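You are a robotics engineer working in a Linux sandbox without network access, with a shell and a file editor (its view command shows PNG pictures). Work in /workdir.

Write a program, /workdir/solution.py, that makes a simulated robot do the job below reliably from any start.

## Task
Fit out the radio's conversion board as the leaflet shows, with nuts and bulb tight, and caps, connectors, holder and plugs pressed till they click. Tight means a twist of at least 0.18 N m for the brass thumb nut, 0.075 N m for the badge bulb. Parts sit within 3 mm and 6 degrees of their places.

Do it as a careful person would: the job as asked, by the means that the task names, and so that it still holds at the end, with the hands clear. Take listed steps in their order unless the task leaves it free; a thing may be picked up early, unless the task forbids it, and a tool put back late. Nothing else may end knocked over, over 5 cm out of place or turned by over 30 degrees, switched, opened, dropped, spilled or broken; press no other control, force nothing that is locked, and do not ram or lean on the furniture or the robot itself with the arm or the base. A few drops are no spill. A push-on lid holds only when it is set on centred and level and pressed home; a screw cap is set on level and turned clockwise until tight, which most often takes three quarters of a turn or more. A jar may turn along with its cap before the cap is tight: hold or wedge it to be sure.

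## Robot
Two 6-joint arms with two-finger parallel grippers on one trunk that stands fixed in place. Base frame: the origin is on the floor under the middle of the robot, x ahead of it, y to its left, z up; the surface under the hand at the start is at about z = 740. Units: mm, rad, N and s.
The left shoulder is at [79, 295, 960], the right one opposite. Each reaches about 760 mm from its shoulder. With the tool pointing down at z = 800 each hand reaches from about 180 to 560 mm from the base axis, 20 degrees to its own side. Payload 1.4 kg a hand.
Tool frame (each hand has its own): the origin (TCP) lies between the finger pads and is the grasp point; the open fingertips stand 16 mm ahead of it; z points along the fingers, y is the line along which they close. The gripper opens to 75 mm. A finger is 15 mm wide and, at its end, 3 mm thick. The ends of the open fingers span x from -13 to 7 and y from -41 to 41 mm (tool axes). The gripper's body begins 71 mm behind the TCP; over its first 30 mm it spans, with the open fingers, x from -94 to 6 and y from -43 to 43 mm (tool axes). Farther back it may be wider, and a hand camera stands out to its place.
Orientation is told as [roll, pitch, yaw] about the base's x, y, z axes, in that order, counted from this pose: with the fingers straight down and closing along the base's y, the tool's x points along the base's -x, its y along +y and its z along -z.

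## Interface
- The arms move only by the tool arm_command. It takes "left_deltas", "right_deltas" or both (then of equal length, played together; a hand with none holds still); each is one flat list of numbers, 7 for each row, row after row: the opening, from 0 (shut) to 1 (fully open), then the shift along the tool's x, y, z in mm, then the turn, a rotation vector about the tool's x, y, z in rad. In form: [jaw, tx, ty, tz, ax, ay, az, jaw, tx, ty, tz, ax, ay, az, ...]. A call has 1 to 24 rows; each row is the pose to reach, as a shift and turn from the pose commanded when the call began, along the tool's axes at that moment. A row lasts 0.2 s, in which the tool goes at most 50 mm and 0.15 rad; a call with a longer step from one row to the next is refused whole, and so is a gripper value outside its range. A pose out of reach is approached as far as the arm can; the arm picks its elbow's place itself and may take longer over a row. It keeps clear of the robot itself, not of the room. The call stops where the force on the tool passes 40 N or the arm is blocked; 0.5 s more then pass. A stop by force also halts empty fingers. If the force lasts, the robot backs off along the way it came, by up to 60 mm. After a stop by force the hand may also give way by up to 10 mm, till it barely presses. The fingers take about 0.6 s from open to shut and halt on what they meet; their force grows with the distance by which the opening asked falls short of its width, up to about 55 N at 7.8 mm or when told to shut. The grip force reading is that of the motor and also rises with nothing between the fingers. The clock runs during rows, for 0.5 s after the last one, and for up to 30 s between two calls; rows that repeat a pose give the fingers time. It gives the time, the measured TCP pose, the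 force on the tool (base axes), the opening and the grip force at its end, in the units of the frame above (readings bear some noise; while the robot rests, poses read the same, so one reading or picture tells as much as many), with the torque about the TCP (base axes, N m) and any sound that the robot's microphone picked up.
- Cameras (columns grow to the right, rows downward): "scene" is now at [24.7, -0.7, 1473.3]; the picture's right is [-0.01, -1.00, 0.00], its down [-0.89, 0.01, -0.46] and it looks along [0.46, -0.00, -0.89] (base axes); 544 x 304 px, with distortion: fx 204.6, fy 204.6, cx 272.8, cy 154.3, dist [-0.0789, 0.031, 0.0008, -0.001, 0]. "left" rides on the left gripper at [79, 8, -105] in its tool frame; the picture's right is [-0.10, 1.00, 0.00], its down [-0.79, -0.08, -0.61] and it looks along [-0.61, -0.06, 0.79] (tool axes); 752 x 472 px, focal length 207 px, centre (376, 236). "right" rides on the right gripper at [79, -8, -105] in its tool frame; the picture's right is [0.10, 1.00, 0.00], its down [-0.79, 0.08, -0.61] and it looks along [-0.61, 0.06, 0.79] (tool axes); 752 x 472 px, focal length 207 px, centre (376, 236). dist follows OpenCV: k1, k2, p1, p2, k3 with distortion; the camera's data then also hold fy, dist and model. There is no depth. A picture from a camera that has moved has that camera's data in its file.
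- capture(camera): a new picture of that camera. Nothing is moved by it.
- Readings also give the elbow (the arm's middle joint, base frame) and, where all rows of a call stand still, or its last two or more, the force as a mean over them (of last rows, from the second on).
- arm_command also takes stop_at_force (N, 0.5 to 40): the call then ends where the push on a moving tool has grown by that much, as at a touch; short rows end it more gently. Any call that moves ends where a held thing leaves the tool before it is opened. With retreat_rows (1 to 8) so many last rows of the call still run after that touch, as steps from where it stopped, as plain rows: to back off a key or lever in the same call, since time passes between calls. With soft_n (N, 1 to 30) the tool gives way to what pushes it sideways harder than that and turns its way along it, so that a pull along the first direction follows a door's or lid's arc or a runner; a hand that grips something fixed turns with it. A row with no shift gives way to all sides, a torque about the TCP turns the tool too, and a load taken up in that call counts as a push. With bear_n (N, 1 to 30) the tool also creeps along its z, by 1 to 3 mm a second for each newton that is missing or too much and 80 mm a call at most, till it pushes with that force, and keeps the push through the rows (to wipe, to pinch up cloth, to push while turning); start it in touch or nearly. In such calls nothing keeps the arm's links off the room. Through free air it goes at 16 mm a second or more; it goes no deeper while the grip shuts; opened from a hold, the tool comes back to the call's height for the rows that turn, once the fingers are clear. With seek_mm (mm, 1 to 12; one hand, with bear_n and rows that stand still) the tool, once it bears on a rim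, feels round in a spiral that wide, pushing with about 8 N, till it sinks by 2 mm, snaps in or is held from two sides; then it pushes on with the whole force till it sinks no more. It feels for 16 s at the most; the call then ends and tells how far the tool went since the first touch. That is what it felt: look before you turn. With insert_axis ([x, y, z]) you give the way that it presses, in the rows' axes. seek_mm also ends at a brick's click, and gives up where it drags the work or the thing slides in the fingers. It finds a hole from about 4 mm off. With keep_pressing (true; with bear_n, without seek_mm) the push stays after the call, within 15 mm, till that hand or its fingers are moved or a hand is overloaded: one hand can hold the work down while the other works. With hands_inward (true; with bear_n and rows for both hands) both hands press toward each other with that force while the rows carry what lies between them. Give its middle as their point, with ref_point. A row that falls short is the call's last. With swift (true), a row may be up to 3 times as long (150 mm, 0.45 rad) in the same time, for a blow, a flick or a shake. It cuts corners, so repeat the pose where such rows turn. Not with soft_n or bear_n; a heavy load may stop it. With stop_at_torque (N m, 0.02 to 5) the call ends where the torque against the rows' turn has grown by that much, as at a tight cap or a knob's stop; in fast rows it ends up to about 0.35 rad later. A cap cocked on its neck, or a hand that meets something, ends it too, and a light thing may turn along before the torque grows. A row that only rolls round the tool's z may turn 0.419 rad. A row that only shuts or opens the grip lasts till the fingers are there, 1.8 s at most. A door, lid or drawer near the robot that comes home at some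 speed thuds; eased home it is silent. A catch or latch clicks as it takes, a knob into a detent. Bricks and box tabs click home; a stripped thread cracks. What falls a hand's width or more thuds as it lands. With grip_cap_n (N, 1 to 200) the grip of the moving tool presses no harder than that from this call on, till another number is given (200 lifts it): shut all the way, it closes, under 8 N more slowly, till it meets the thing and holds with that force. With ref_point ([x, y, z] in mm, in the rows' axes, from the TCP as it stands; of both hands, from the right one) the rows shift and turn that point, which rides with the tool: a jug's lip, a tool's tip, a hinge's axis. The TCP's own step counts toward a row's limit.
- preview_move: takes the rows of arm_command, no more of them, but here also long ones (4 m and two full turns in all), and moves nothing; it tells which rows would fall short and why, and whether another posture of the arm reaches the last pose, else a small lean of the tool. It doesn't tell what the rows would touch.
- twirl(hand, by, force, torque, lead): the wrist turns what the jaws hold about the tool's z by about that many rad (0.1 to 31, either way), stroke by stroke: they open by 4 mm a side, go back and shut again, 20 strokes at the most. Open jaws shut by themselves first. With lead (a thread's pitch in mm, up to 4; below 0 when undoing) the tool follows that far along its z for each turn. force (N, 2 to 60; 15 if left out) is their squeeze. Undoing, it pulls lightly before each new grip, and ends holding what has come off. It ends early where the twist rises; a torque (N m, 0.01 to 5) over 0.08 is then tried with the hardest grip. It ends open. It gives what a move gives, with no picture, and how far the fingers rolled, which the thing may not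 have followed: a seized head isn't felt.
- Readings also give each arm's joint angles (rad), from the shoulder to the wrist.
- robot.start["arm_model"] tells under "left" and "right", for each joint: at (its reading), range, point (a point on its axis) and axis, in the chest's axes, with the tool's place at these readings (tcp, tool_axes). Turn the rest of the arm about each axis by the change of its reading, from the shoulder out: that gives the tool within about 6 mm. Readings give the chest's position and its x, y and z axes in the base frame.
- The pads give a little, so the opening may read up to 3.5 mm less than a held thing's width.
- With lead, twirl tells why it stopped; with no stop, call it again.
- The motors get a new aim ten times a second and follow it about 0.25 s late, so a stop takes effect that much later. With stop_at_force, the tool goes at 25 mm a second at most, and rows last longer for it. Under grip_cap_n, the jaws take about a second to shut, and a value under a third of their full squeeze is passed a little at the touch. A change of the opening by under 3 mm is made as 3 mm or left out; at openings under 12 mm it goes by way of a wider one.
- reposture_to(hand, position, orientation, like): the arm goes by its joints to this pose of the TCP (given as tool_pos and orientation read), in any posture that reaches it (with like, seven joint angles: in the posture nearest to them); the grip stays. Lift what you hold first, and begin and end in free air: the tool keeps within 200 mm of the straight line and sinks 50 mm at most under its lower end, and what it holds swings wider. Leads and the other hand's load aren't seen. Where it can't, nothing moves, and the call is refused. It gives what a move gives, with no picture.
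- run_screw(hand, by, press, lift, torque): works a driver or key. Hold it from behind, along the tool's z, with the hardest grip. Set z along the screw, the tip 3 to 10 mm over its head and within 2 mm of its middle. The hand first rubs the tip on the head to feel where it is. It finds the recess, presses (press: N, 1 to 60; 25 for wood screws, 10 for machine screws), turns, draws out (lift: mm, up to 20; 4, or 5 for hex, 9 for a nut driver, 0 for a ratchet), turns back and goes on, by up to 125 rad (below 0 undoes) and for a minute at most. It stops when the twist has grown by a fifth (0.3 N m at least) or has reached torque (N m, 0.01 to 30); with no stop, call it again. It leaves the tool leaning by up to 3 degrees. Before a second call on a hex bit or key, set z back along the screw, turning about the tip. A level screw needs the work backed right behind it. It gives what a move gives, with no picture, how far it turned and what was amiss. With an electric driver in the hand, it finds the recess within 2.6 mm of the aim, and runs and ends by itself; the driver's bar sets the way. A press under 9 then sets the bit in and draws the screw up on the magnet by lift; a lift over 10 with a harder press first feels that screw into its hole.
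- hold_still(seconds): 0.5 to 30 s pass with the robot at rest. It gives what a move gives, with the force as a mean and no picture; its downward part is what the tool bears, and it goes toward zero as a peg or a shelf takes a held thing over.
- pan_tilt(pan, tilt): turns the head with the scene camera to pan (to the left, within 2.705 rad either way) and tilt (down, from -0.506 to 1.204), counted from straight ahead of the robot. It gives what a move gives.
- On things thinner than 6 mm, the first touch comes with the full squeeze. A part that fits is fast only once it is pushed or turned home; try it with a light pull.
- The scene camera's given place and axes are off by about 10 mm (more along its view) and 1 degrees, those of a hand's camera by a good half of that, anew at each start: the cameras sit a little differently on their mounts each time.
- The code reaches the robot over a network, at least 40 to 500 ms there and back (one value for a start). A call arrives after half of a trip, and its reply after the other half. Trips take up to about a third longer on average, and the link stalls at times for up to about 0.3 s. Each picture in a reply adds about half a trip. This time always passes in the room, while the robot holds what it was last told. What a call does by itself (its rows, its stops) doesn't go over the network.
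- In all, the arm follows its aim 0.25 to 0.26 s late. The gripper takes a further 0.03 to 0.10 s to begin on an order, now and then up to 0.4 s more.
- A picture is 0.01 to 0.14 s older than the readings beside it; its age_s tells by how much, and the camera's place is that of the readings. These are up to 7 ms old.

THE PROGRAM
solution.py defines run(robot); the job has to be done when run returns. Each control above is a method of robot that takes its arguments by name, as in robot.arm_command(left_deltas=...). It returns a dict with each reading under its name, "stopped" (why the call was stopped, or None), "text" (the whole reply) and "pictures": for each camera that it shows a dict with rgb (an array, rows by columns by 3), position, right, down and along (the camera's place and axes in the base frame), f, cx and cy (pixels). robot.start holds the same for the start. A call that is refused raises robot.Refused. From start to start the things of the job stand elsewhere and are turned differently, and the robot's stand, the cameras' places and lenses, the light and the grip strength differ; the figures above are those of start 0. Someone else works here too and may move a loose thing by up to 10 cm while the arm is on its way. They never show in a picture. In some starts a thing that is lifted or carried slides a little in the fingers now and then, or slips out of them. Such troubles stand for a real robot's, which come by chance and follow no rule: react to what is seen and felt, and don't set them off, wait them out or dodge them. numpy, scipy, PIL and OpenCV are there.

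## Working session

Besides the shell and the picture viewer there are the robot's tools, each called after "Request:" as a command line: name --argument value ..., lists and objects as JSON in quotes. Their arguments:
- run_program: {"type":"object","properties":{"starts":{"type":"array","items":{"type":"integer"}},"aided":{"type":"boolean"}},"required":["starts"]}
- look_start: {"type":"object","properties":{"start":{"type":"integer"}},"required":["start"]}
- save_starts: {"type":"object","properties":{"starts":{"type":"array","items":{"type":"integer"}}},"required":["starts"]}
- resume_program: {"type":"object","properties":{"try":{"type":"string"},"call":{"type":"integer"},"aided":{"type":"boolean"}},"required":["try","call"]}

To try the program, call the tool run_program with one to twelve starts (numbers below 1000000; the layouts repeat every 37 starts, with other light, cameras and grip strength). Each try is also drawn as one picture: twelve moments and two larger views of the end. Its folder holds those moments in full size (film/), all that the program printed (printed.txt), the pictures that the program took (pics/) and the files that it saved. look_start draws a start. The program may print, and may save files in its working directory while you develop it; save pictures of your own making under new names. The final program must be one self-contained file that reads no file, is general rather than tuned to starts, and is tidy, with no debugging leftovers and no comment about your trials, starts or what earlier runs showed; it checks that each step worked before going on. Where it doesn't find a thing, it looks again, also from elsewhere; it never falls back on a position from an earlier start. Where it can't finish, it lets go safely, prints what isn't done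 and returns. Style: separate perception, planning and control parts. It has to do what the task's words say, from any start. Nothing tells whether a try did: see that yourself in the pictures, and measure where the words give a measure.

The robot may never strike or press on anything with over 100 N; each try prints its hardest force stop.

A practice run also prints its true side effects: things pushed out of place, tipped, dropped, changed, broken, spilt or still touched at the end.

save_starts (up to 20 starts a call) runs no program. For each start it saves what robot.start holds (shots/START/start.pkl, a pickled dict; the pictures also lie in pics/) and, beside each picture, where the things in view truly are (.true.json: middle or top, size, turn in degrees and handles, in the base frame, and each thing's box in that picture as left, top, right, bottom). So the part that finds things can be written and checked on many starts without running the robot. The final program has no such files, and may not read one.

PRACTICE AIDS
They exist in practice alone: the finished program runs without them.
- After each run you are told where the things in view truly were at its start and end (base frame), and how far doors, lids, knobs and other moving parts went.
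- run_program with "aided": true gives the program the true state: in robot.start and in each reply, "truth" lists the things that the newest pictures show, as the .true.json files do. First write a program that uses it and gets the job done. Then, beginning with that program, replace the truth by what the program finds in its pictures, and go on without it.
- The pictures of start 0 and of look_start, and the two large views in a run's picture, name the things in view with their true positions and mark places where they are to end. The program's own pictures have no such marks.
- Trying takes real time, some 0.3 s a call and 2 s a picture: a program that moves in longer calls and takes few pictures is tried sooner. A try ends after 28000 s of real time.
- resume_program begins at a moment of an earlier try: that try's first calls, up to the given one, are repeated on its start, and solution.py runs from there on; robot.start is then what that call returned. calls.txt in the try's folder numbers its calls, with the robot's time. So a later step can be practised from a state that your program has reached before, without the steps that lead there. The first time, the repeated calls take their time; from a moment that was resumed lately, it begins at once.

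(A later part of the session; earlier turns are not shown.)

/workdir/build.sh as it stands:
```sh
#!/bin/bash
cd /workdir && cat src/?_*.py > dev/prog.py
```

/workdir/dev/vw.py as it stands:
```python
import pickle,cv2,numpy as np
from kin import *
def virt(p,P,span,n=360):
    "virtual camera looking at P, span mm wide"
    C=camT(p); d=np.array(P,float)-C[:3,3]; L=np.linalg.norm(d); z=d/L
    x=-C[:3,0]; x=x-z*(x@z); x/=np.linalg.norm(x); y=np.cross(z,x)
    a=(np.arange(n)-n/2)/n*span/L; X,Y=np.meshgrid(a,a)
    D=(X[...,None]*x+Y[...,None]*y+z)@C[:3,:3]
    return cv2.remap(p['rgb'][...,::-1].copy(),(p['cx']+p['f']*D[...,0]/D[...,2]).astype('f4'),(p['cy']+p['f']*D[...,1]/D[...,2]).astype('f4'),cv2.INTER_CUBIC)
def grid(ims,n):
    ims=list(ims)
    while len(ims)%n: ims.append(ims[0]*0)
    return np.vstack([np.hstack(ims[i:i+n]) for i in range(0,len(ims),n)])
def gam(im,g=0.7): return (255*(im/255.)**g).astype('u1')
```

```bash
cd /workdir && cat src/d_vision.py
```

```text
# ======================================================================================
# Perception: reading pictures
# ======================================================================================

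def log_colour(rgb):
    return np.log(np.asarray(rgb, "f4") + 20)


class View:
    """A picture, white-balanced on the mat, and the pose of its camera."""

    def __init__(self, picture, camera):
        self.camera, self.dist = camera, picture.get("dist")
        self.f = np.array([picture["f"], picture.get("fy", picture["f"])])
        self.centre = np.array([picture["cx"], picture["cy"]])
        rgb = picture["rgb"].astype("f4")
        self.size = np.array(rgb.shape[1::-1])
        r, g, b = (coarse := rgb[::4, ::4].reshape(-1, 3)).T
        teal = coarse[(g > 1.15 * r) & (b > 1.15 * r) & (abs(b - g) < 0.25 * g) & (g > 45)]
        if len(teal) > 200:
            rgb *= MAT / np.median(teal, axis=0)
        self.log = log_colour(rgb)

    @property
    def eye(self):
        return self.camera[:3, 3]

    def project(self, points):
        p = (points - self.eye) @ self.camera[:3, :3]
        xy = p[..., :2] / np.maximum(p[..., 2:], 1e-3)
        if self.dist is not None:
            r2 = np.minimum((xy ** 2).sum(-1, keepdims=True), 4)
            xy = xy * (1 + self.dist[0] * r2 + self.dist[1] * r2 ** 2)
        return self.centre + self.f * xy

    def rays(self, uv):
        xy = (uv - self.centre) / self.f
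        return unit(np.concatenate([xy, np.ones_like(xy[..., :1])], -1) @ self.camera[:3, :3].T)

    def on_level(self, uv, z):
        rays = self.rays(uv)
        return self.eye + rays * (z - self.eye[2]) / np.minimum(rays[..., 2:], -1e-3)

    def shows(self, uv, margin=4):
        return ((uv > margin) & (uv < self.size - margin)).all(-1)

    def sample(self, uv):
        u, v = np.moveaxis(uv - 0.5, -1, 0).astype("f4")
        return cv2.remap(self.log, u, v, cv2.INTER_LINEAR, borderMode=cv2.BORDER_REPLICATE)

    def pixel_size(self, point):
        return max((point - self.eye) @ self.camera[:3, 2], 20) / self.f[0]


def cast(eye, rays, bodies):
    """Range, colour and index of the body (-1 for the mat) that each ray meets first."""
    depth = (TABLE - eye[2]) / np.minimum(rays[:, 2], -1e-3)
    colour, which = np.tile(np.array(MAT, float), (len(rays), 1)), np.full(len(rays), -1)
    for index, (solids, M) in enumerate(bodies):
        origin, local = (eye - M[:3, 3]) @ M[:3, :3], rays @ M[:3, :3]
        middles = np.array([s.middle for s in solids]) - origin
        outside = (middles ** 2).sum(1) - [s.radius ** 2 for s in solids]
        near = middles @ local.T > np.where(outside > 0, np.sqrt(abs(outside)), -np.inf)[:, None]
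        for k in np.flatnonzero(near.any(1)):
            solid, i = solids[k], np.flatnonzero(near[k])
            t, normals = solid.hit(origin, local[i])
            first = t < depth[i]
            i, light = i[first], np.clip(normals[first] @ M[2, :3], -0.4, 1)
            depth[i], which[i] = t[first], index
            colour[i] = solid.colour * (1 - solid.shade * (1 - light))[:, None]
    return depth, colour, which


class Edges:
    """Points on the visible edges of bodies[0], and how well the picture matches the
    expected change of colour across each at shifts of up to `reach` pixels."""
    HALF = 7
    TAPER = np.hanning(2 * HALF + 3)[2:-2] ** 0.5

    def __init__(self, view, bodies, reach):
        self.view, self.count = view, 0
        points, along = self._visible_points(bodies)
        if not len(points):
            return
        uv = view.project(points)
        tangent = unit(view.project(points + 0.1 * along) - uv)
        normal = tangent[:, ::-1] * (1, -1)
        rays = view.rays(self._across(uv, normal, self.HALF))
        colours = cast(view.eye, rays.reshape(-1, 3), bodies)[1].reshape(rays.shape)
        expected = np.diff(log_colour(ndimage.gaussian_filter1d(colours, 1.3, 1, mode="nearest")),
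                           axis=1) * self.TAPER[:, None]
        plain = norm(expected[:, self.HALF - 2:self.HALF + 1], axis=(1, 2)) > 0.045
        self.points, self.uv, self.normal = points[plain], uv[plain], normal[plain]
        self.count, self.shifts = len(self.uv), np.arange(-int(2 * reach), int(2 * reach) + 1) / 2
        if self.count:
            self._match(expected[plain], tangent[plain])

    def _visible_points(self, bodies):
        view, (solids, M) = self.view, bodies[0]
        eye = apply(inv(M), view.eye)
        dots = [d for s in solids if s.sharp
                for d in s.outline(eye, 3.2 * norm(s.middle - eye) / view.f[0])]
        if not dots:
            return [], []
        points = apply(M, np.vstack([d[0] for d in dots]))
        along = np.vstack([d[1] for d in dots]) @ M[:3, :3].T
        sight = points - view.eye
        seen = view.shows(view.project(points))
        seen[seen] = cast(view.eye, unit(sight[seen]), bodies)[0] > norm(sight[seen], axis=1) - 0.7
        return points[seen], along[seen]

    @staticmethod
    def _across(uv, normal, half):
        return uv[:, None] + (np.arange(-half, half)[:, None] + 0.5) / 2 * normal[:, None]

    def _match(self, expected, tangent):
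        line = self._across(self.uv, self.normal, self.HALF + len(self.shifts) // 2)
        seen = np.diff(sum(self.view.sample(line + a * tangent[:, None]) for a in (-1, 0, 1)) / 3, axis=1)
        windows = np.lib.stride_tricks.sliding_window_view(seen, 2 * self.HALF - 1, axis=1)
        size = norm(expected, axis=(1, 2))[:, None]
        self.response = np.einsum("nsck,nkc->ns", windows, expected * self.TAPER[:, None]) / size
        energy = np.einsum("nsck,nsck,k->ns", windows, windows, self.TAPER ** 2)
        self.likeness = np.maximum(self.response, 0) / np.sqrt(energy + (0.25 * size) ** 2 + 0.03 ** 2)

    def peaks(self, near, width):
        """For each point the best match close to the shift `near`: its shift and quality."""
        r, rows = self.response, np.arange(self.count)
        quality = np.zeros_like(r)
        quality[:, 1:-1] = self.likeness[:, 1:-1] ** 2 * (r[:, 1:-1] >= np.maximum(r[:, :-2], r[:, 2:]))
        k = (quality * np.exp(-0.5 * ((self.shifts - near[:, None]) / width) ** 2)).argmax(1)
        k = k.clip(1, len(self.shifts) - 2)
        a, b, c = (r[rows, k + i] for i in (-1, 0, 1))
        return (self.shifts[k] + 0.25 * np.clip((a - c) / np.minimum(a - 2 * b + c, -1e-6), -1, 1),
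                quality[rows, k])

    def best_shift(self):
        """The shifts of all points under the best slide and turn of the whole outline."""
        reach = self.shifts[-1]
        step = max(reach / 12, 0.75)
        votes = ndimage.gaussian_filter1d(self.likeness ** 3, 1.6 * step, axis=1)
        line = np.arange(-reach, reach + 0.1, step)
        slides = np.stack(np.meshgrid(line, line), -1).reshape(-1, 2) @ self.normal.T
        arm = self.uv - self.uv.mean(0)
        turn = arm[:, 0] * self.normal[:, 1] - arm[:, 1] * self.normal[:, 0]
        trials = np.vstack([slides + turn * a * min(2 * step / (abs(turn).max() + 1), 0.1)
                            for a in (0, -1, 1, -2, 2)])
        k = np.clip(np.round(2 * (trials + reach)).astype(int), 0, len(self.shifts) - 1)
        return trials[votes[np.arange(self.count), k].sum(1).argmax()]

    def jacobian(self, centre):
        """Shift of each point in pixels for a twist of the body about `centre`."""
        R = self.view.camera[:3, :3]
        p = (self.points - self.view.eye) @ R
        pull = np.c_[self.normal, -(self.normal * p[:, :2]).sum(1) / p[:, 2]] * self.view.f[0] / p[:, 2:]
        return np.c_[pull @ R.T, np.cross(self.points - centre, pull @ R.T)]


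@dataclass
class Fit:
    """The outcome of fitting a model to a picture, as a twist from where it was expected."""
    move: np.ndarray
    H: np.ndarray
    g: np.ndarray
    count: int
    share: float        # of the edge points that were found
    support: float      # how well they were found, on average
    surprise: float     # the squared size of the move, in spreads


def search_reach(view, centre, size, spread):
    """How many pixels the edges of a body of that size may lie from where they are expected."""
    doubt = np.sqrt(np.trace(spread[:3, :3]) / 2 + np.trace(spread[3:, 3:]) * size ** 2 / 4)
    return max(2.5 * doubt / view.pixel_size(centre), 2.5)


def fit_model(view, moving, fixed, centre, spread, reach, move=np.zeros(6)):
    """Fits moving[0] under the prior `spread` of its twist; the other bodies only hide it."""
    prior = inv(spread)
    while True:
        step = twist(move, centre)
        edges = Edges(view, [(s, step @ M) for s, M in moving] + fixed, reach)
        if edges.count < 8:
            return None
        J, before = edges.jacobian(apply(step, centre)), move
        shift = edges.best_shift() if reach > 4.5 else np.zeros(edges.count)
        for width in np.geomspace(reach / 3, max(reach / 12, 0.5), 6):
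            found, quality = edges.peaks(shift, 1.5 * width)
            weight = quality / (1 + ((found - shift) / width) ** 2) ** 2 / 0.5 ** 2
            H, g = J.T @ (J * weight[:, None]), J.T @ (weight * (found + J @ before))
            move = np.linalg.solve(H + prior, g)
            shift = J @ (move - before)
        if reach <= 2.5:
            good = (quality > 0.35) & (abs(found - shift) < 0.9)
            support = np.mean(quality * np.exp(-((found - shift) / 0.8) ** 2))
            return Fit(move, H, g, edges.count, good.mean(), support, move @ prior @ move)
        reach = max(reach / 3, 2.5)


def picture_noise(view, thing):
    """What a fit cannot tell for flaws of model and picture: a twist about the middle."""
    pixel, sight = view.pixel_size(thing.middle), thing.middle - view.eye
    angle = 0.3 * pixel / thing.kind.radius
    noise = np.diag([(0.15 * pixel) ** 2] * 3 + [angle ** 2] * 3)
    noise[:3, :3] += np.outer(sight, sight) * angle ** 2
    return noise


def plan_view(view, z, cell=4.0):
    """The picture laid out on the level z: log colours and the (x, y) of each cell."""
    xy = np.stack(np.meshgrid(np.arange(120, 900, cell), np.arange(-520, 560, cell), indexing="ij"), -1)
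    uv = view.project(np.dstack([xy, np.full(xy.shape[:2], z)]))
    return view.sample(uv) * view.shows(uv, 0)[..., None], xy


def find_outline(view, z, evidence, template, yaws):
    """The level pose at which template(x, y) agrees best with evidence(red, green, blue)."""
    plan, xy = plan_view(view, z)
    field = np.pad(evidence(*np.moveaxis(plan, -1, 0)).astype("f4"), 60)
    cells = np.stack(np.meshgrid(*[np.arange(-60, 61) * 4.0] * 2, indexing="ij"), -1)
    best = -np.inf, None
    for R in rot("z", yaws):
        pattern = template(*np.moveaxis(cells @ R[:2, :2], -1, 0)).astype("f4")
        score = cv2.matchTemplate(field, pattern / abs(pattern).sum(), cv2.TM_CCORR)
        at = np.unravel_index(score.argmax(), score.shape)
        if score[at] > best[0]:
            best = score[at], pose(R, (*xy[at], TABLE))
    return best


def find_board(view):
    """The board by its brown face on the mat, turned so that the white seat is in its place."""
    def brown(r, g, b):
        return 1.0 * ((r - g > 0.12) & (r - g < 0.5) & (g - b > 0.25)) - (g - r > 0.08)

    def face(x, y):
        beyond = np.maximum(abs(x) - 130, abs(y) - 95)
        return 1.0 * (beyond < 0) - 2.0 * ((beyond > 0) & (beyond < 20))

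    score, M = find_outline(view, TABLE + BOARD_TOP, brown, face, np.arange(0, 180, 3) * DEG)
    around = np.mgrid[-20:21:4, -20:21:4, 27:28].reshape(3, -1).T + (*SEAT_AT, 0)
    ways = [M, M @ pose(rot("z", np.pi))]
    return score, max(ways, key=lambda W: view.sample(view.project(apply(W, around))[None])[..., 2].mean())


def find_leaflet(view):
    """The leaflet by the pale strip along its foot."""
    def pale(r, g, b):
        return 1.0 * ((r > g - 0.03) & (g - b < 0.25) & (b > log_colour(100))) - (g - r > 0.08)

    def foot(x, y):
        beyond = np.maximum(-x, abs(y) - 215)
        return 1.0 * ((beyond < 0) & (x < 40)) - 1.5 * ((beyond > 0) & (beyond < 20) & (x < 30))

    return find_outline(view, TABLE, pale, foot, np.arange(-16, 17, 2) * DEG)


def mismatch(log, colour):
    """How unlike a colour each pixel is, from 0 to 1; shading counts for little."""
    expected = log_colour(colour)
    d = log - expected
    vivid = np.ptp(expected, axis=-1)
    hue = ((d[..., 0] - d[..., 1]) ** 2 + (d[..., 2] - d[..., 1]) ** 2) / (0.13 + 0.3 * vivid) ** 2
    light = np.maximum(abs(d.mean(-1) + 0.12) - 0.4, 0) ** 2 / 0.25 ** 2
    return np.minimum(hue + light, 1)


def unlike_mat(log):
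    return np.minimum(mismatch(log, MAT), mismatch(log, SHADED_MAT))


def silhouette(view, bodies, grow):
    """The pixels that the bodies cover, and `grow` more all round."""
    mask = np.zeros(view.size[::-1], "u1")
    for solids, M in bodies:
        for solid in solids:
            corners = apply(M, solid.corners)
            ahead = (corners - view.eye) @ view.camera[:3, 2]
            corners += np.outer(np.maximum(8 - ahead, 0), view.camera[:3, 2])
            if solid.bulky and ahead.max() > 8:
                outline = cv2.convexHull((8 * view.project(corners) - 4).astype("i4"))
                cv2.fillConvexPoly(mask, outline, 1, shift=3)
    return cv2.dilate(mask, np.ones((2 * grow + 1,) * 2, "u1")) > 0


def blobs(mask):
    """The pixel centres of each patch of a mask."""
    labels, _ = ndimage.label(mask, np.ones((3, 3)))
    for n, (rows, columns) in enumerate(ndimage.find_objects(labels), 1):
        v, u = np.nonzero(labels[rows, columns] == n)
        if len(u) >= 12:
            yield np.c_[u + columns.start, v + rows.start] + 0.5


def guess_poses(view, kind, blob, hidden, floor):
    """Resting poses whose silhouettes overlap the blob, as (overlap, pose), the best first."""
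    centre = blob.mean(0)
    spot = view.on_level(centre, floor + min(kind.high - kind.low) / 2)
    spread = view.project(spot + kind.radius * np.vstack([np.eye(3), -np.eye(3)])) - centre
    half = 1.15 * norm(spread, axis=0) / np.sqrt(2) + 1
    cell = np.maximum(half / 15, 0.7)
    uv = centre + np.mgrid[-15:16, -15:16].reshape(2, -1).T * cell
    rays, area = view.rays(uv), len(blob) / cell.prod()
    field = np.zeros(hidden.shape, "f4")
    field[blob[:, 1].astype(int), blob[:, 0].astype(int)] = 1
    shape = [s for s in kind.solids if s.bulky and s.sharp]
    guesses = []
    for rank, rest in enumerate(kind.rests):
        turns = kind.turns if abs(rest[2, 2]) > 0.5 else 1
        for n, yaw in enumerate(np.arange(0, 360 / turns, 15) if turns else [0]):
            R = rot("z", yaw * DEG) @ rest
            M = kind.resting(R, spot[:2], floor)
            covered = uv[cast(view.eye, rays, [(shape, M)])[2] == 0]
            if n == 0 and not 0.25 < area / (len(covered) + 1) < 3:
                break
            z = apply(M, kind.middle)[2]
            slide = view.on_level(centre, z) - view.on_level(covered.mean(0), z)
            u, v = np.clip(covered + centre - covered.mean(0), 0, view.size - 1).astype(int).T
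            common = field[v, u].sum()
            overlap = common / (area + len(covered) - 0.7 * hidden[v, u].sum() - common)
            guesses.append((overlap - 0.06 * (rank > 0), shifted(M, slide)))
    return sorted(guesses, key=lambda guess: -guess[0])


def shading_error(view, thing_body, others, points):
    """What is left between picture and model around the points, once the brightness of the
    body and of its ground are matched."""
    uv = view.project(points)
    low, high = uv.min(0) - 2, uv.max(0) + 2
    cell = max((high - low).max() / 70, 0.5)
    grid = np.dstack(np.meshgrid(*[np.arange(a, b, cell) for a, b in zip(low, high)]))
    _, colour, which = cast(view.eye, view.rays(grid).reshape(-1, 3), [thing_body] + others)
    blur = (0.7 / cell, 0.7 / cell, 0)
    inside = ndimage.gaussian_filter((which == 0).reshape(grid.shape[:2] + (1,)).astype("f4"), blur)
    left = view.sample(grid) - log_colour(ndimage.gaussian_filter(colour.reshape(grid.shape[:2] + (3,)), blur))
    ramp = (grid - grid.mean((0, 1))) / (high - low)
    terms = np.dstack([inside, 1 - inside, ramp * (1 - inside)]).reshape(-1, 4)
    left = left.reshape(-1, 3)
    left = left - terms @ np.linalg.lstsq(terms, left, rcond=None)[0]
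    return np.minimum((left ** 2).sum(1), 0.4).mean()
```

```bash
cd /workdir && cat src/e_scene.py; cat dev/u4.py; cat dev/u2.py | head -60; cat solution.py
```

```text
class Scene:
    """Everything that is known about the bench, kept up to date from the hand cameras."""
    CELL = 5.0
    CELLS = np.stack(np.meshgrid(np.arange(130, 850, CELL), np.arange(-720, 720, CELL), indexing="ij"), -1)
    AT_REST = np.array([3, 3, 0.2, 0.6 * DEG, 0.6 * DEG, 10 * DEG])

    def __init__(self, start):
        self.belief = Belief()
        self.arms = {name: Arm(self.belief, name, start) for name in ("left", "right")}
        self.board, self.leaflet = Thing(self.belief, BOARD), Thing(self.belief, LEAFLET)
        self.parts = [Thing(self.belief, kind) for kind in LOOSE_KINDS for _ in range(kind.count)]
        self.mat = np.zeros(self.CELLS.shape[:2], bool)

    @property
    def things(self):
        return [t for t in (self.board, self.leaflet, *self.parts) if t.known]

    def loose(self, kind):
        return [t for t in self.parts if t.kind is kind and t.loose]

    def missing(self):
        return [t for t in self.parts if not t.known]

    def overview(self, picture):
        """Places board and leaflet roughly from the head camera; tells whether both were seen."""
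        view = View(picture, camera_pose(picture))
        for thing, (score, M), needed, tilt in ((self.board, find_board(view), 0.5, 1e-4),
                                                (self.leaflet, find_leaflet(view), 0.35, 1e-4)):
            if score > needed and not thing.known:
                thing.put(M, [15, 15, 0.05, tilt, tilt, 2.5 * DEG])
        return self.board.known and self.leaflet.known

    def view_from(self, arm, picture):
        arm.read(camera_pose(picture) @ inv(arm.told_mount))
        view = View(picture, arm.pose @ arm.mount)
        view.arm = arm
        return view

    def bodies_around(self, view, but=()):
        """The grippers and all things in the picture, bar some."""
        bodies = [b for arm in self.arms.values() for b in gripper_bodies(arm.pose, arm.gap)]
        return bodies + [t.body for t in self.things if t not in but and self.in_view(view, t)]

    @staticmethod
    def in_view(view, thing):
        middle = thing.middle
        return view.shows(view.project(middle), -thing.kind.radius / view.pixel_size(middle))

    def measure(self, view, thing, start=None):
        """Fits a thing to the picture; gives the fit and a function that adopts it."""
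        middle, noise = thing.middle, picture_noise(view, thing)
        A = adjoint(pose(p=-middle)) @ (thing.jacobian() - view.arm.jacobian(camera=True))
        spread = self.belief.spread(A) + noise
        family = [thing] + [t for t in self.things if t.rides_on(thing)]
        reach = min(search_reach(view, middle, thing.kind.radius, spread), 16)
        move = np.zeros(6) if start is None else untwist(start @ inv(thing.pose), middle)
        fit = fit_model(view, [t.body for t in family], self.bodies_around(view, family),
                        middle, spread, reach, move)

        def adopt():
            self.belief.update(A, fit.H, fit.g, noise)
            view.camera = view.arm.pose @ view.arm.mount

        return fit, adopt

    def track(self, view, thing, start=None, share=0.5):
        """True if the thing is about where it was believed, False if not, None if unseen."""
        if not self.in_view(view, thing):
            return None
        fit, adopt = self.measure(view, thing, start)
        if fit is None or fit.count < min(0.8 * thing.kind.radius + 6, 60):
            return None
        if fit.share < share or fit.surprise > 50:
            return False
        adopt()
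        return True

    def track_board(self, view):
        """Follows the board, and searches the whole picture where it is not found."""
        found = self.track(view, self.board, share=0.55)
        if found is not False:
            return found
        for slack in (0, 4, 40):
            score, M = find_board(view)
            if (M[:3, 0] @ self.board.pose[:3, 0]) < 0:
                M = M @ pose(rot("z", np.pi))
            before = self.belief.cov.copy()
            self.board.loosen([slack, slack, 0, 0, 0, min(slack, 15) * DEG])
            if self.track(view, self.board, M, 0.6) or self.track(view, self.board, share=0.6):
                return True
            self.belief.cov = before
        return False

    def survey(self, view, radius=420):
        """Follows, forgets and finds the loose things within `radius` of the camera."""
        self.track_board(view)
        self.track(view, self.leaflet, share=0.4)
        near = [t for t in self.parts if t.loose and norm(t.middle - view.eye) < radius]
        for thing in sorted(near, key=lambda t: -t.kind.radius):
            if not self.track(view, thing) and self._vanished(view, thing):
                thing.known = False
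        strange = unlike_mat(view.log)
        for kind in LOOSE_KINDS:
            if any(t.kind is kind for t in self.missing()):
                self._search(view, kind, strange, radius)
        self._chart_mat(view, strange)

    def _vanished(self, view, thing):
        """Whether its place is in plain sight and too little of its colours shows there."""
        own = silhouette(view, [thing.body], 0)
        sight = norm(thing.middle - view.eye)
        nearer = [b for b in self.bodies_around(view, [thing]) if b[0] is not BOARD.solids
                  and b[0] is not LEAFLET.solids and norm(b[1][:3, 3] - view.eye) < sight + 20]
        seen = own & ~silhouette(view, nearer, 3)
        if seen.sum() < max(0.7 * own.sum(), 25) or not view.shows(view.project(thing.middle), 12):
            return False
        likeness = np.min([mismatch(view.log[seen], c) for c in thing.kind.palette], axis=0) < 0.8
        return likeness.mean() < 0.4 or view.pixel_size(thing.middle) < 1.1

    def _search(self, view, kind, strange, radius):
        hidden = silhouette(view, self.bodies_around(view), 2)
        unlike = np.min([mismatch(view.log, c) for c in kind.palette], axis=0)
        mask = (unlike < 0.9) & (unlike < strange) & ~hidden
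        mask = cv2.morphologyEx(mask.astype("u1"), cv2.MORPH_CLOSE, np.ones((3, 3), "u1"))
        for blob in blobs(cv2.morphologyEx(mask, cv2.MORPH_OPEN, np.ones((2, 2), "u1"), anchor=(0, 0))):
            spot = view.on_level(blob.mean(0), TABLE + 8)
            thing = next((t for t in self.missing() if t.kind is kind), None)
            if thing and norm(spot - view.eye) < radius and self._on_bench(spot) and view.shows(blob, 2).all():
                self.recognise(view, thing, blob, hidden, TABLE)

    def _on_bench(self, spot):
        x, y = spot[:2] - self.board.pose[:2, 3]
        return -270 < x < 250 and -545 < y < 480

    def recognise(self, view, thing, blob, hidden, floor):
        """Tries the ways in which the thing could make this blob, and adopts the best."""
        kind, tried, results = thing.kind, [], []
        guesses = guess_poses(view, kind, blob, hidden, floor)
        for overlap, M in guesses:
            if overlap < max(0.5, guesses[0][0] - 0.15) or len(tried) == 8:
                break
            if all(angle_between(kind, M, other) > 35 * DEG for other in tried):
                tried.append(M)
                thing.put(M, self.AT_REST)
                fit, _ = self.measure(view, thing)
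                if fit and fit.count >= 14 and fit.share > 0.55:
                    results.append((fit, twist(fit.move, thing.middle) @ M))
        thing.known = False
        if results:
            points = np.vstack([apply(M, kind.corners) for _, M in results])
            others = self.bodies_around(view)
            errors = [shading_error(view, (kind.solids, M), others, points) for _, M in results]
            fit, M = results[np.argmin(errors)]
            self.last = guesses[0][0], [(round(e*100,2), round(f.share,2), round(f.support,2), np.round(N[:3,2],1).tolist()) for e,(f,N) in zip(errors,results)]
            thing.put(settled(kind, M, floor), self.AT_REST)
            thing.known = bool(self.track(view, thing))
            thing.last = self.last
        return thing.known

    def _chart_mat(self, view, strange):
        points = np.dstack([self.CELLS, np.full(self.mat.shape, TABLE)])
        uv = view.project(points)
        seen = view.shows(uv) & (norm(points - view.eye, axis=-1) < 2 * (view.eye[2] - TABLE))
        u, v = uv[seen].astype(int).T
        bare = cv2.dilate(strange, np.ones((3, 3), "u1"))[v, u] < 0.95
        self.mat[seen] = np.where(silhouette(view, self.bodies_around(view), 4)[v, u], self.mat[seen], bare)


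def angle_between(kind, M, N):
    """The least turn that makes a thing at M look as it would at N."""
    R = M[:3, :3].T @ N[:3, :3]
    if not kind.turns:
        return np.arccos(np.clip(R[2, 2], -1, 1))
    same = rot("z", np.arange(kind.turns) * 2 * np.pi / kind.turns)
    return Rotation.from_matrix(R @ same).magnitude().min()


def settled(kind, M, floor=TABLE):
    """The resting pose next to M."""
    up = M[2, :3]
    if not kind.turns and abs(up[2]) < 0.7:
        R = rot("z", np.arctan2(M[1, 2], M[0, 2])) @ ON_SIDE
    else:
        k = abs(up).argmax()
        R = Rotation.align_vectors(UP, M[:3, k] * np.sign(up[k]))[0].as_matrix() @ M[:3, :3]
    return kind.resting(R, apply(M, kind.middle)[:2], floor)


from u2 import *
def show(sc,v,things=None):
    im=gam((np.exp(v.log)-20).clip(0,255).astype('u1')[...,::-1],.8).copy(); im=cv2.resize(im,None,fx=2,fy=2,interpolation=cv2.INTER_CUBIC)
    for t in things or sc.things:
        if not sc.in_view(v,t): continue
        e=Edges(v,[t.body]+sc.bodies_around(v,[t]),2)
        if e.count:
            y,q=e.peaks(np.zeros(e.count),1.)
            for p,yy,qq in zip(e.uv,y,q): cv2.circle(im,tuple(np.round((p*2-.5)*16).astype(int)),13,(0,255,0) if qq>.35 and abs(yy)<.9 else (0,0,255),-1,cv2.LINE_AA,4)
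    return im[::-1,::-1]
NAMES={'module':AMP,'spacer':SPACER,'supply':SUPPLY,'bar':BAR,'cap':CAP,'block':TERMINAL,'nut':NUT,'connector':LEVER,'holder':HOLDER}
def go(s,vb=False):
    st,p,out=pickle.load(open(f'../runs/009_start{s}/data.pkl','rb')); sc=Scene(st); print(s,sc.overview(p),end=' '); t0=time.time(); ims=[]
    for d in out:
        v=sc.view_from(sc.arms[d['h']],d['p']); k=[t.known for t in sc.parts]; old=[t.middle for t in sc.parts]
        if d['tag'].startswith('board'): print(sc.track_board(v),end=' '); continue
        sc.survey(v)
        for t,kk,o in zip(sc.parts,k,old):
            if vb and t.known and (not kk or norm(o-t.middle)>5): print('\n  ',d['tag'],'+',t.kind.name,t.middle[:2].round(),round(v.pixel_size(t.middle),1),round(t.last[0],2),*[tuple(map(float,x[:3])) for x in t.last[1]],end='')
            if kk and not t.known: print('\n  ',d['tag'],'lost',t.kind.name,o.round(),end='')
        if vb and d['tag']=='survey1': ims.append(show(sc,v))
    T=truth(s); b=[t for t in T if 'board' in t['name']][0]; off=sc.board.pose[:2,3]-b['centre'][:2]
    print('\n  time',round(time.time()-t0,1),'missing',[t.kind.name for t in sc.missing()])
    for t in T:
        k=NAMES.get(t['name'].split()[-1])
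        if not k: continue
        c=sorted(sc.loose(k),key=lambda x:norm(x.middle[:2]-off-t['centre'][:2]))
        if not c or norm(c[0].middle[:2]-off-t['centre'][:2])>12: print('   NOT FOUND',t['name'],t['centre']); continue
        rest={CAP:ON_SIDE,TERMINAL:ON_BACK}.get(k,UPRIGHT); a=angle_between(k,c[0].pose,pose(rot('z',(t['yaw']+180*(rest is not UPRIGHT))*DEG)@rest))/DEG
        if a>8 and k is not HOLDER: print('   ANGLE',t['name'],t['centre'],round(a),c[0].pose[2,:3].round(1))
    if vb: cv2.imwrite('../v/a.png',grid(ims,1))
    return sc
if __name__=='__main__':
    for s in sys.argv[1:]: go(int(s),len(sys.argv)==2)
from prog import *
import pickle,time,json,glob,sys
from vw import grid,gam
np.set_printoptions(precision=2,suppress=True,linewidth=170)
def truth(s):
    T={}
    for f in glob.glob(f'../shots/{s}/pics/*.true.json'):
        t=json.load(open(f)); t=t if isinstance(t,list) else t['things']
        for x in t: T[(x['name'],tuple(x['centre']))]=x
    return list(T.values())
def calib(s,verbose=False,BOARD=BOARD):
    st,p,out=pickle.load(open(f'../runs/009_start{s}/data.pkl','rb')); bel=Belief(); arms={h:Arm(bel,h,st) for h in ('left','right')}
    b=Thing(bel,BOARD); b.put(find_board(View(p,camera_pose(p)))[1],[15,15,.05,1e-4,1e-4,.04]); res=[]
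    for d in out:
        a=arms[d['h']]; a.read(camera_pose(d['p'])@inv(a.told_mount)); v=View(d['p'],a.pose@a.mount); t=time.time()
        A=adjoint(pose(p=-b.middle))@(b.jacobian()-a.jacobian(True)); N=picture_noise(v,b)
        f=fit_model(v,[b.body],gripper_bodies(a.pose,a.gap),b.middle,bel.spread(A)+N)
        if f and f.share>.5 and f.surprise<60: bel.update(A,f.H,f.g,N)
        if verbose: print(d['h'],d['tag'],f and (f.count,round(f.share,2),round(f.surprise,1),f.move*[1,1,1,57,57,57]),round(time.time()-t,2))
        res.append(f and f'{f.share:.2f}/{f.surprise:.0f}'); v.camera=a.pose@a.mount; d['v']=v; d['tool']=a.pose; d['B']=b.pose
    if not verbose: print(s,*res)
    return out,arms,b
if __name__=='__main__':
    calib(0,True); R={}
    for s in (0,1,3,4,6,9,12,14,17,18):
        out,arms,b=calib(s); print('   ',b.pose[:2,3]-[t for t in truth(s) if 'board' in t['name']][0]['centre'][:2])
        for a in arms.values(): e=a.errors; print('   ',e[:6]/DEG,e[6:9],e[9:12]/DEG,e[12:15],e[15:20]/DEG)
        R[s]=[dict(tag=d['tag'],h=d['h'],C=d['v'].camera,tool=d['tool'],B=d['B']) for d in out]
    pickle.dump(R,open('cal9.pkl','wb'))
import sys,pickle,time; sys.path.insert(0,'/workdir/dev')
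from prog import *
def run(robot):
    out=[]; rng=np.random.default_rng(0); S={'left':1,'right':-1}
    def go(h,M):
        q,b=solve_joints(S[h],M)
        if b<.25 or (q<JOINT_LOW).any() or (q>JOINT_HIGH).any(): return None
        try: return robot.reposture_to(hand=h,position=M[:3,3].tolist(),orientation=Rotation.from_matrix(M[:3,:3]@FINGERS_DOWN).as_euler('xyz').tolist(),like=np.insert(q,2,0).tolist())
        except robot.Refused as e: print('refused',h,M[:3,3].round(),str(e)[:200])
    def look(h,M,tag):
        r=go(h,M)
        if r is None: print('no',tag); return
        out.append(dict(tag=tag,h=h,r=r,p=robot.capture(camera=h)['pictures'][h]))
    park={h:pose(tool_axes(.7*S[h],0),[270,480*S[h],1000]) for h in S}
    for h in S: go(h,park[h])
    robot.pan_tilt(pan=0,tilt=1.0); p=robot.capture(camera='scene')['pictures']['scene']; v=View(p,camera_pose(p)); sc,B=find_board(v); sl,L=find_leaflet(v)
    print(sc,B[:3,3],np.arctan2(B[1,0],B[0,0])/DEG,sl,L[:3,3],np.arctan2(L[1,0],L[0,0])/DEG)
    def aim(h,tgt,dyaw,tilt,dist,tag):
        a=np.arctan2(tgt[1]-300*S[h],tgt[0]-60)
        for t in np.arange(tilt,1,.1):
            R=tool_axes(a+dyaw,t); M=pose(R,np.array([*tgt,750])-R@[-.3,0,.954]*dist-R@[79,0,-105])
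            if solve_joints(S[h],M)[1]>.3: break
        if M[2,3]<800: print('low',tag); return
        look(h,M,tag)
    b=B[:2,3]
    for h in S:
        for i,(dy,t,d) in enumerate(((0,0,300),(1.3,0,260),(-1.3,.3,260),(0,.6,260))): aim(h,b,dy,t,d,f'board{i}')
        for i,(dx,dy) in enumerate(((-130,100),(-90,280),(80,280),(-60,400))): aim(h,b+[dx,dy*S[h]],0,.1,270,f'survey{i}')
        for i,(dx,dy) in enumerate(((-130,230),(-20,270))): aim(h,b+[dx,dy*S[h]],0,.2,190,f'close{i}')
        go(h,park[h])
    pickle.dump((robot.start,p,out),open('data.pkl','wb'))
```

```bash
cd /workdir && ls v dev start0/pics runs | head -150; cat shots/0/pics/*scene*.true.json | head -c 3000
```

```text
dev:
__pycache__
board0.pkl
cal9.pkl
dims.py
kin.py
obs0.pkl
prog.py
t1.py
t10.py
t11.py
t12.py
t13.py
t14.py
t15.py
t2.py
t3.py
t4.py
t5.py
t6.py
t7.py
t8.py
t9.py
u1.py
u2.py
u3.py
u4.py
u5.py
vis.py
vw.py

runs:
002_start1
003_start0
004_start0
005_start0
006_start0
007_start0
008_start0
009_start0
009_start1
009_start12
009_start14
009_start17
009_start18
009_start3
009_start4
009_start6
009_start9

start0/pics:
000_left.json
000_left.png
000_right.json
000_right.png
000_scene.json
000_scene.png

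v:
a.png
b.png
c.png
l_-110_120.png
l_-110_45.png
l_-30_45.png
l_140_120.png
l_140_45.png
l_220_120.png
l_220_45.png
l_60_120.png
l_60_45.png
{"time_s": 0.0, "things": [{"name": "conversion board", "centre": [476.0, 76.0, 778.0], "size": [260.0, 190.0, 75.0], "yaw": -93.0, "tilt": 0, "foot_top_z": [740.0, 815.0], "box": [215, 113, 282, 163]}, {"name": "red amplifier module", "centre": [549.0, -167.0, 751.0], "size": [110.0, 76.0, 23.0], "yaw": 16.0, "tilt": 0, "foot_top_z": [740.0, 763.0], "box": [295, 117, 319, 140]}, {"name": "white spacer", "centre": [516.0, -88.0, 747.0], "size": [12.0, 12.0, 14.0], "yaw": 147.0, "tilt": 0, "foot_top_z": [740.0, 754.0]}, {"name": "white spacer", "centre": [610.0, 142.0, 747.0], "size": [12.0, 12.0, 14.0], "yaw": 158.0, "tilt": 0, "foot_top_z": [740.0, 754.0]}, {"name": "white spacer", "centre": [439.0, -207.0, 747.0], "size": [12.0, 12.0, 14.0], "yaw": -79.0, "tilt": 0, "foot_top_z": [740.0, 754.0]}, {"name": "black power supply", "centre": [541.0, 311.0, 756.0], "size": [120.0, 43.0, 32.0], "yaw": 31.0, "tilt": 0, "foot_top_z": [740.0, 772.0], "box": [195, 121, 200, 137]}, {"name": "wooden clamp bar", "centre": [300.0, 186.0, 746.0], "size": [22.0, 90.0, 12.0], "yaw": -160.0, "tilt": 0, "foot_top_z": [740.0, 752.0], "box": [207, 174, 232, 187]}, {"name": "black post cap", "centre": [442.0, -302.0, 746.0], "size": [12.0, 12.0, 15.0], "yaw": -131.0, "tilt": 90, "foot_top_z": [740.0, 752.0]}, {"name": "black post cap", "centre": [299.0, -71.0, 746.0], "size": [12.0, 12.0, 15.0], "yaw": 76.0, "tilt": 90, "foot_top_z": [740.0, 752.0]}, {"name": "black post cap", "centre": [486.0, -254.0, 746.0], "size": [12.0, 12.0, 15.0], "yaw": -111.0, "tilt": 90, "foot_top_z": [740.0, 752.0]}, {"name": "black post cap", "centre": [341.0, -92.0, 746.0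], "size": [12.0, 12.0, 15.0], "yaw": -155.0, "tilt": 90, "foot_top_z": [740.0, 752.0]}, {"name": "green terminal block", "centre": [288.0, -139.0, 746.0], "size": [17.0, 13.0, 22.0], "yaw": 174.0, "tilt": 90, "foot_top_z": [740.0, 753.0], "box": [302, 181, 308, 187]}, {"name": "green terminal block", "centre": [610.0, -39.0, 746.0], "size": [17.0, 13.0, 22.0], "yaw": -128.0, "tilt": 90, "foot_top_z": [740.0, 753.0], "box": [274, 113, 280, 119]}, {"name": "brass thumb nut", "centre": [308.0, 108.0, 747.0], "size": [26.0, 26.0, 15.0], "yaw": 12.0, "tilt": 0, "foot_top_z": [740.0, 755.0], "box": [236, 175, 244, 182]}, {"name": "brass thumb nut", "centre": [414.0, 281.0, 747.0], "size": [26.0, 26.0, 15.0], "yaw": -105.0, "tilt": 0, "foot_top_z": [740.0, 755.0], "box": [195, 150, 203, 157]}, {"name": "green lever connector", "centre": [386.0, 399.0, 747.0], "size": [30.0, 20.0, 14.0], "yaw": 0.0, "tilt": 0, "foot_top_z": [740.0, 754.0], "box": [165, 156, 172, 164]}]}
```

View /workdir/start0/pics/000_scene.png

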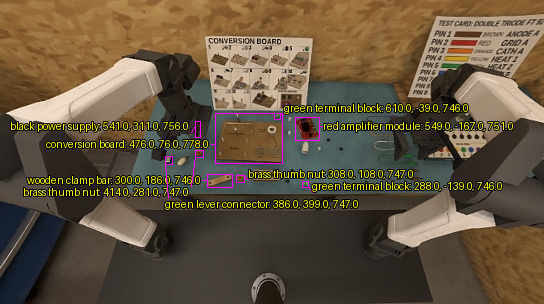

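```bash
cd /workdir && ./build.sh && cd dev && export OMP_NUM_THREADS=1 OPENBLAS_NUM_THREADS=1 && cat vw.py && time python u4.py 0
```

```text
import pickle,cv2,numpy as np
from kin import *
def virt(p,P,span,n=360):
    "virtual camera looking at P, span mm wide"
    C=camT(p); d=np.array(P,float)-C[:3,3]; L=np.linalg.norm(d); z=d/L
    x=-C[:3,0]; x=x-z*(x@z); x/=np.linalg.norm(x); y=np.cross(z,x)
    a=(np.arange(n)-n/2)/n*span/L; X,Y=np.meshgrid(a,a)
    D=(X[...,None]*x+Y[...,None]*y+z)@C[:3,:3]
    return cv2.remap(p['rgb'][...,::-1].copy(),(p['cx']+p['f']*D[...,0]/D[...,2]).astype('f4'),(p['cy']+p['f']*D[...,1]/D[...,2]).astype('f4'),cv2.INTER_CUBIC)
def grid(ims,n):
    ims=list(ims)
    while len(ims)%n: ims.append(ims[0]*0)
    return np.vstack([np.hstack(ims[i:i+n]) for i in range(0,len(ims),n)])
def gam(im,g=0.7): return (255*(im/255.)**g).astype('u1')
0 True True True True True 
   survey0 + power supply [555. 334.] 1.6 0.83 (9.03, 0.67, 0.54) (8.98, 0.65, 0.55)
   survey0 + stand [332.  22.] 1.4 0.82 (4.56, 1.0, 0.61) (4.91, 0.82, 0.46)
   survey0 + clamp bar [308. 198.] 1.1 0.78 (2.63, 0.98, 0.6)
   survey0 + bulb [388. 352.] 1.1 0.76 (5.31, 0.87, 0.6) (6.45, 0.78, 0.51)
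   survey0 + lever connector [389. 413.] 1.0 0.79 (8.37, 0.98, 0.79) (9.26, 0.98, 0.78) (20.54, 0.56, 0.44)
   survey0 + thumb nut [419. 295.] 1.3 0.77 (3.84, 0.92, 0.54) (6.33, 0.63, 0.4)
   survey0 + thumb nut [318. 119.] 1.2 0.75 (5.52, 0.62, 0.37) (3.67, 0.9, 0.52)
   survey0 + cap [466. 456.] 1.2 0.67 (18.17, 0.73, 0.5) (20.15, 0.69, 0.54)
   survey2 + lever connector [658. 420.] 1.6 0.8 (2.54, 0.98, 0.76) (12.49, 0.56, 0.46)
   survey2 + cap [473. 455.] 1.0 0.54 (6.11, 0.56, 0.38)True True 
   survey0 + amplifier [ 563. -152.] 1.2 0.77 (14.38, 0.85, 0.52)
   survey0 + lamp holder [ 457. -136.] 1.1 0.84 (2.5, 0.87, 0.63) (10.18, 0.57, 0.44)
   survey0 + spacer [ 453. -193.] 0.9 0.78 (4.09, 0.89, 0.62) (9.49, 0.61, 0.39) (9.49, 0.61, 0.39)
   survey0 + spacer [528. -72.] 1.4 0.91 (3.12, 0.78, 0.55) (6.23, 0.56, 0.36) (6.23, 0.56, 0.36)
   survey0 + spacer [604. -75.] 1.5 0.55 (5.79, 0.72, 0.46)
   survey0 + cap [ 502. -241.] 0.9 0.84 (8.58, 0.84, 0.63) (7.35, 0.89, 0.69) (9.71, 0.62, 0.46)
   survey0 + cap [310. -59.] 1.0 0.78 (7.65, 0.86, 0.69) (8.23, 0.91, 0.63) (11.96, 0.74, 0.55) (14.3, 0.67, 0.45) (9.13, 0.91, 0.57)
   survey1 + terminal block [ 301. -127.] 1.1 0.83 (5.96, 0.8, 0.57) (7.84, 0.61, 0.46)
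   close0 + terminal block [620. -22.] 1.9 0.69 (5.06, 0.57, 0.34) (6.66, 0.82, 0.47) (9.77, 0.68, 0.38)
   close1 lost thumb nut [316. 120. 748.]
  time 5.4 missing ['thumb nut', 'plug', 'spacer']
   NOT FOUND white spacer [610.0, 142.0, 747.0]
   ANGLE black power supply [541.0, 311.0, 756.0] 179 [ 0. -0.  1.]
   NOT FOUND black post cap [442.0, -302.0, 746.0]
   NOT FOUND black post cap [341.0, -92.0, 746.0]
   ANGLE green terminal block [610.0, -39.0, 746.0] 180 [ 0.  1. -0.]
   NOT FOUND brass thumb nut [308.0, 108.0, 747.0]
real	0m5.911s
user	0m5.810s
sys	0m0.100s
```

View /workdir/v/a.png

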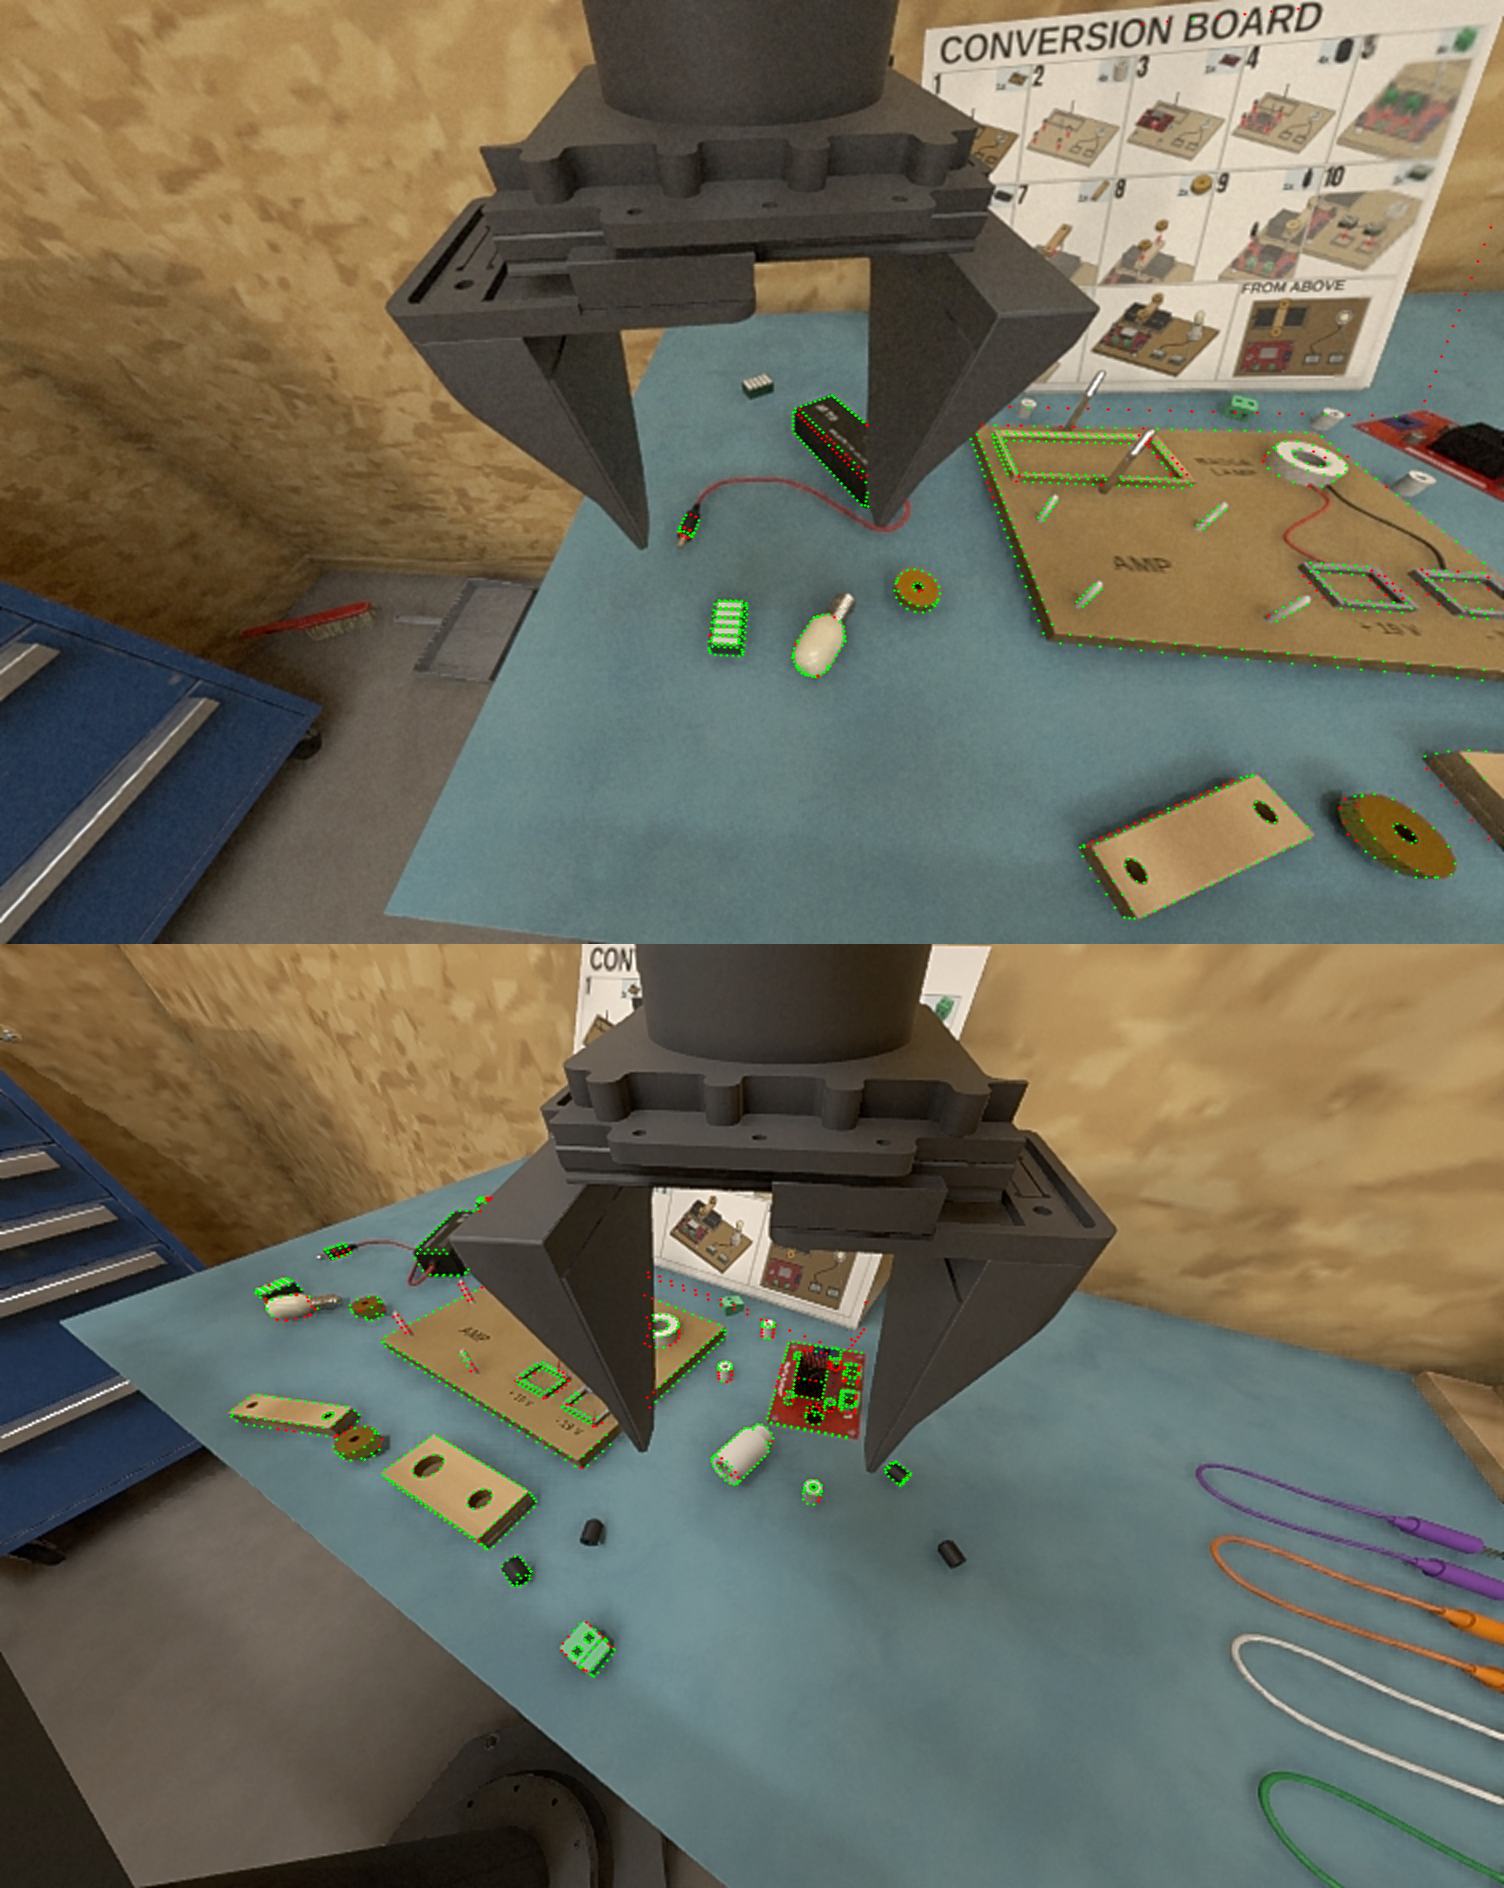

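```bash
cd /workdir/dev && export OMP_NUM_THREADS=1 OPENBLAS_NUM_THREADS=1 && cat dims.py | head -40; cat > w1.py <<'E'
from u2 import *
st,p,out=pickle.load(open('../runs/009_start0/data.pkl','rb'))
ims=[]
for d in out:
    if d['tag'] in('survey3',):
        im=gam(d['p']['rgb'][...,::-1],.55)[::-1,::-1]
        ims.append(cv2.resize(im[110:300,180:580],None,fx=3.5,fy=3.5,interpolation=cv2.INTER_CUBIC))
cv2.imwrite('../v/a.png',grid(ims,1))
E
python w1.py
```

```text
from vis import *
from vw import *
def moved(e,s0,s1):
    L=e.L.copy()
    for k,(a,b) in enumerate(zip(s0,s1)):
        m=e.I==k
        if not m.any(): continue
        if isinstance(a,Box): L[m]=b.lo+(L[m]-a.lo)/(a.hi-a.lo)*(b.hi-b.lo)
        else:
            f=(L[m,2]-a.z0)/(a.z1-a.z0); u=L[m]-a.xy; u[:,2]=0; u/=np.linalg.norm(u,axis=1,keepdims=True)
            L[m]=b.xy+u*(b.r0+f*(b.r1-b.r0))[:,None]; L[m,2]=b.z0+f*(b.z1-b.z0)
    return L-e.L
def refine(make,par,fixed,views,M,sig,iters=(3,3,2,2,2),others=(),free=None):
    "views: each has own camera freedom sig; free: shared pose sigma of the body"
    names=[k for k in par if k not in fixed]; n=len(names)
    for reach in iters:
        s0=make(**par); S=[make(**{**par,k:par[k]+.01}) for k in names]; E=[]
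        for v in views:
            e=Edges(v,[(s0,M),*others],0,reach)
            if e.n<8: continue
            Jc=e.jac(v.C[:3,3]); Jp=np.array([(Jc[:,:3]*(moved(e,s0,s)@M[:3,:3].T)).sum(1)*100 for s in S]).T
            E.append([v,e,-Jc,np.c_[Jp,e.jac(M[:3,3])],np.zeros(6)])
        p=np.zeros(n+6); W=np.diag(1/np.array(sig)**2)
        for width in np.geomspace(reach/2,.4,5):
            H=np.diag(np.r_[np.ones(n),1/np.array(free if free is not None else [1e-6]*6)**2]); g=np.zeros(n+6); keep=[]; res=[]
            for it in E:
                v,e,Jc,Jp,x=it; at=Jc@x+Jp@p; y,q=e.peaks(at,width*1.5); w=q/(1+((y-at)/width)**2)**2/.5**2
                x0=untwist(v.C@inv(v.C0),v.C[:3,3]) if hasattr(v,'C0') else np.zeros(6)
                A=inv(Jc.T@(Jc*w[:,None])+W); Bm=Jc.T@(Jp*w[:,None]); b=Jc.T@(w*y)-W@x0
                H+=Jp.T@(Jp*w[:,None])-Bm.T@A@Bm; g+=Jp.T@(w*y)-Bm.T@A@b; keep.append((A,Bm,b)); res.append(np.where(q>.4,y-at,9))
            p=np.linalg.solve(H,g)
            for it,(A,Bm,b) in zip(E,keep): it[4]=A@(b-Bm@p)
        for v,e,Jc,Jp,x in E: v.C=twist(x,v.C[:3,3])@v.C
        for k,d in zip(names,p): par[k]+=d
        M=twist(p[n:],M[:3,3])@M
        r=np.concatenate(res)
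    print('good',(abs(r)<.8).mean().round(2),'rms',r[abs(r)<.8].std().round(2),', '.join(f'{k}={par[k]:.2f}({s:.2f})' for k,s in zip(names,np.sqrt(np.diag(inv(H))))))
    return M
```

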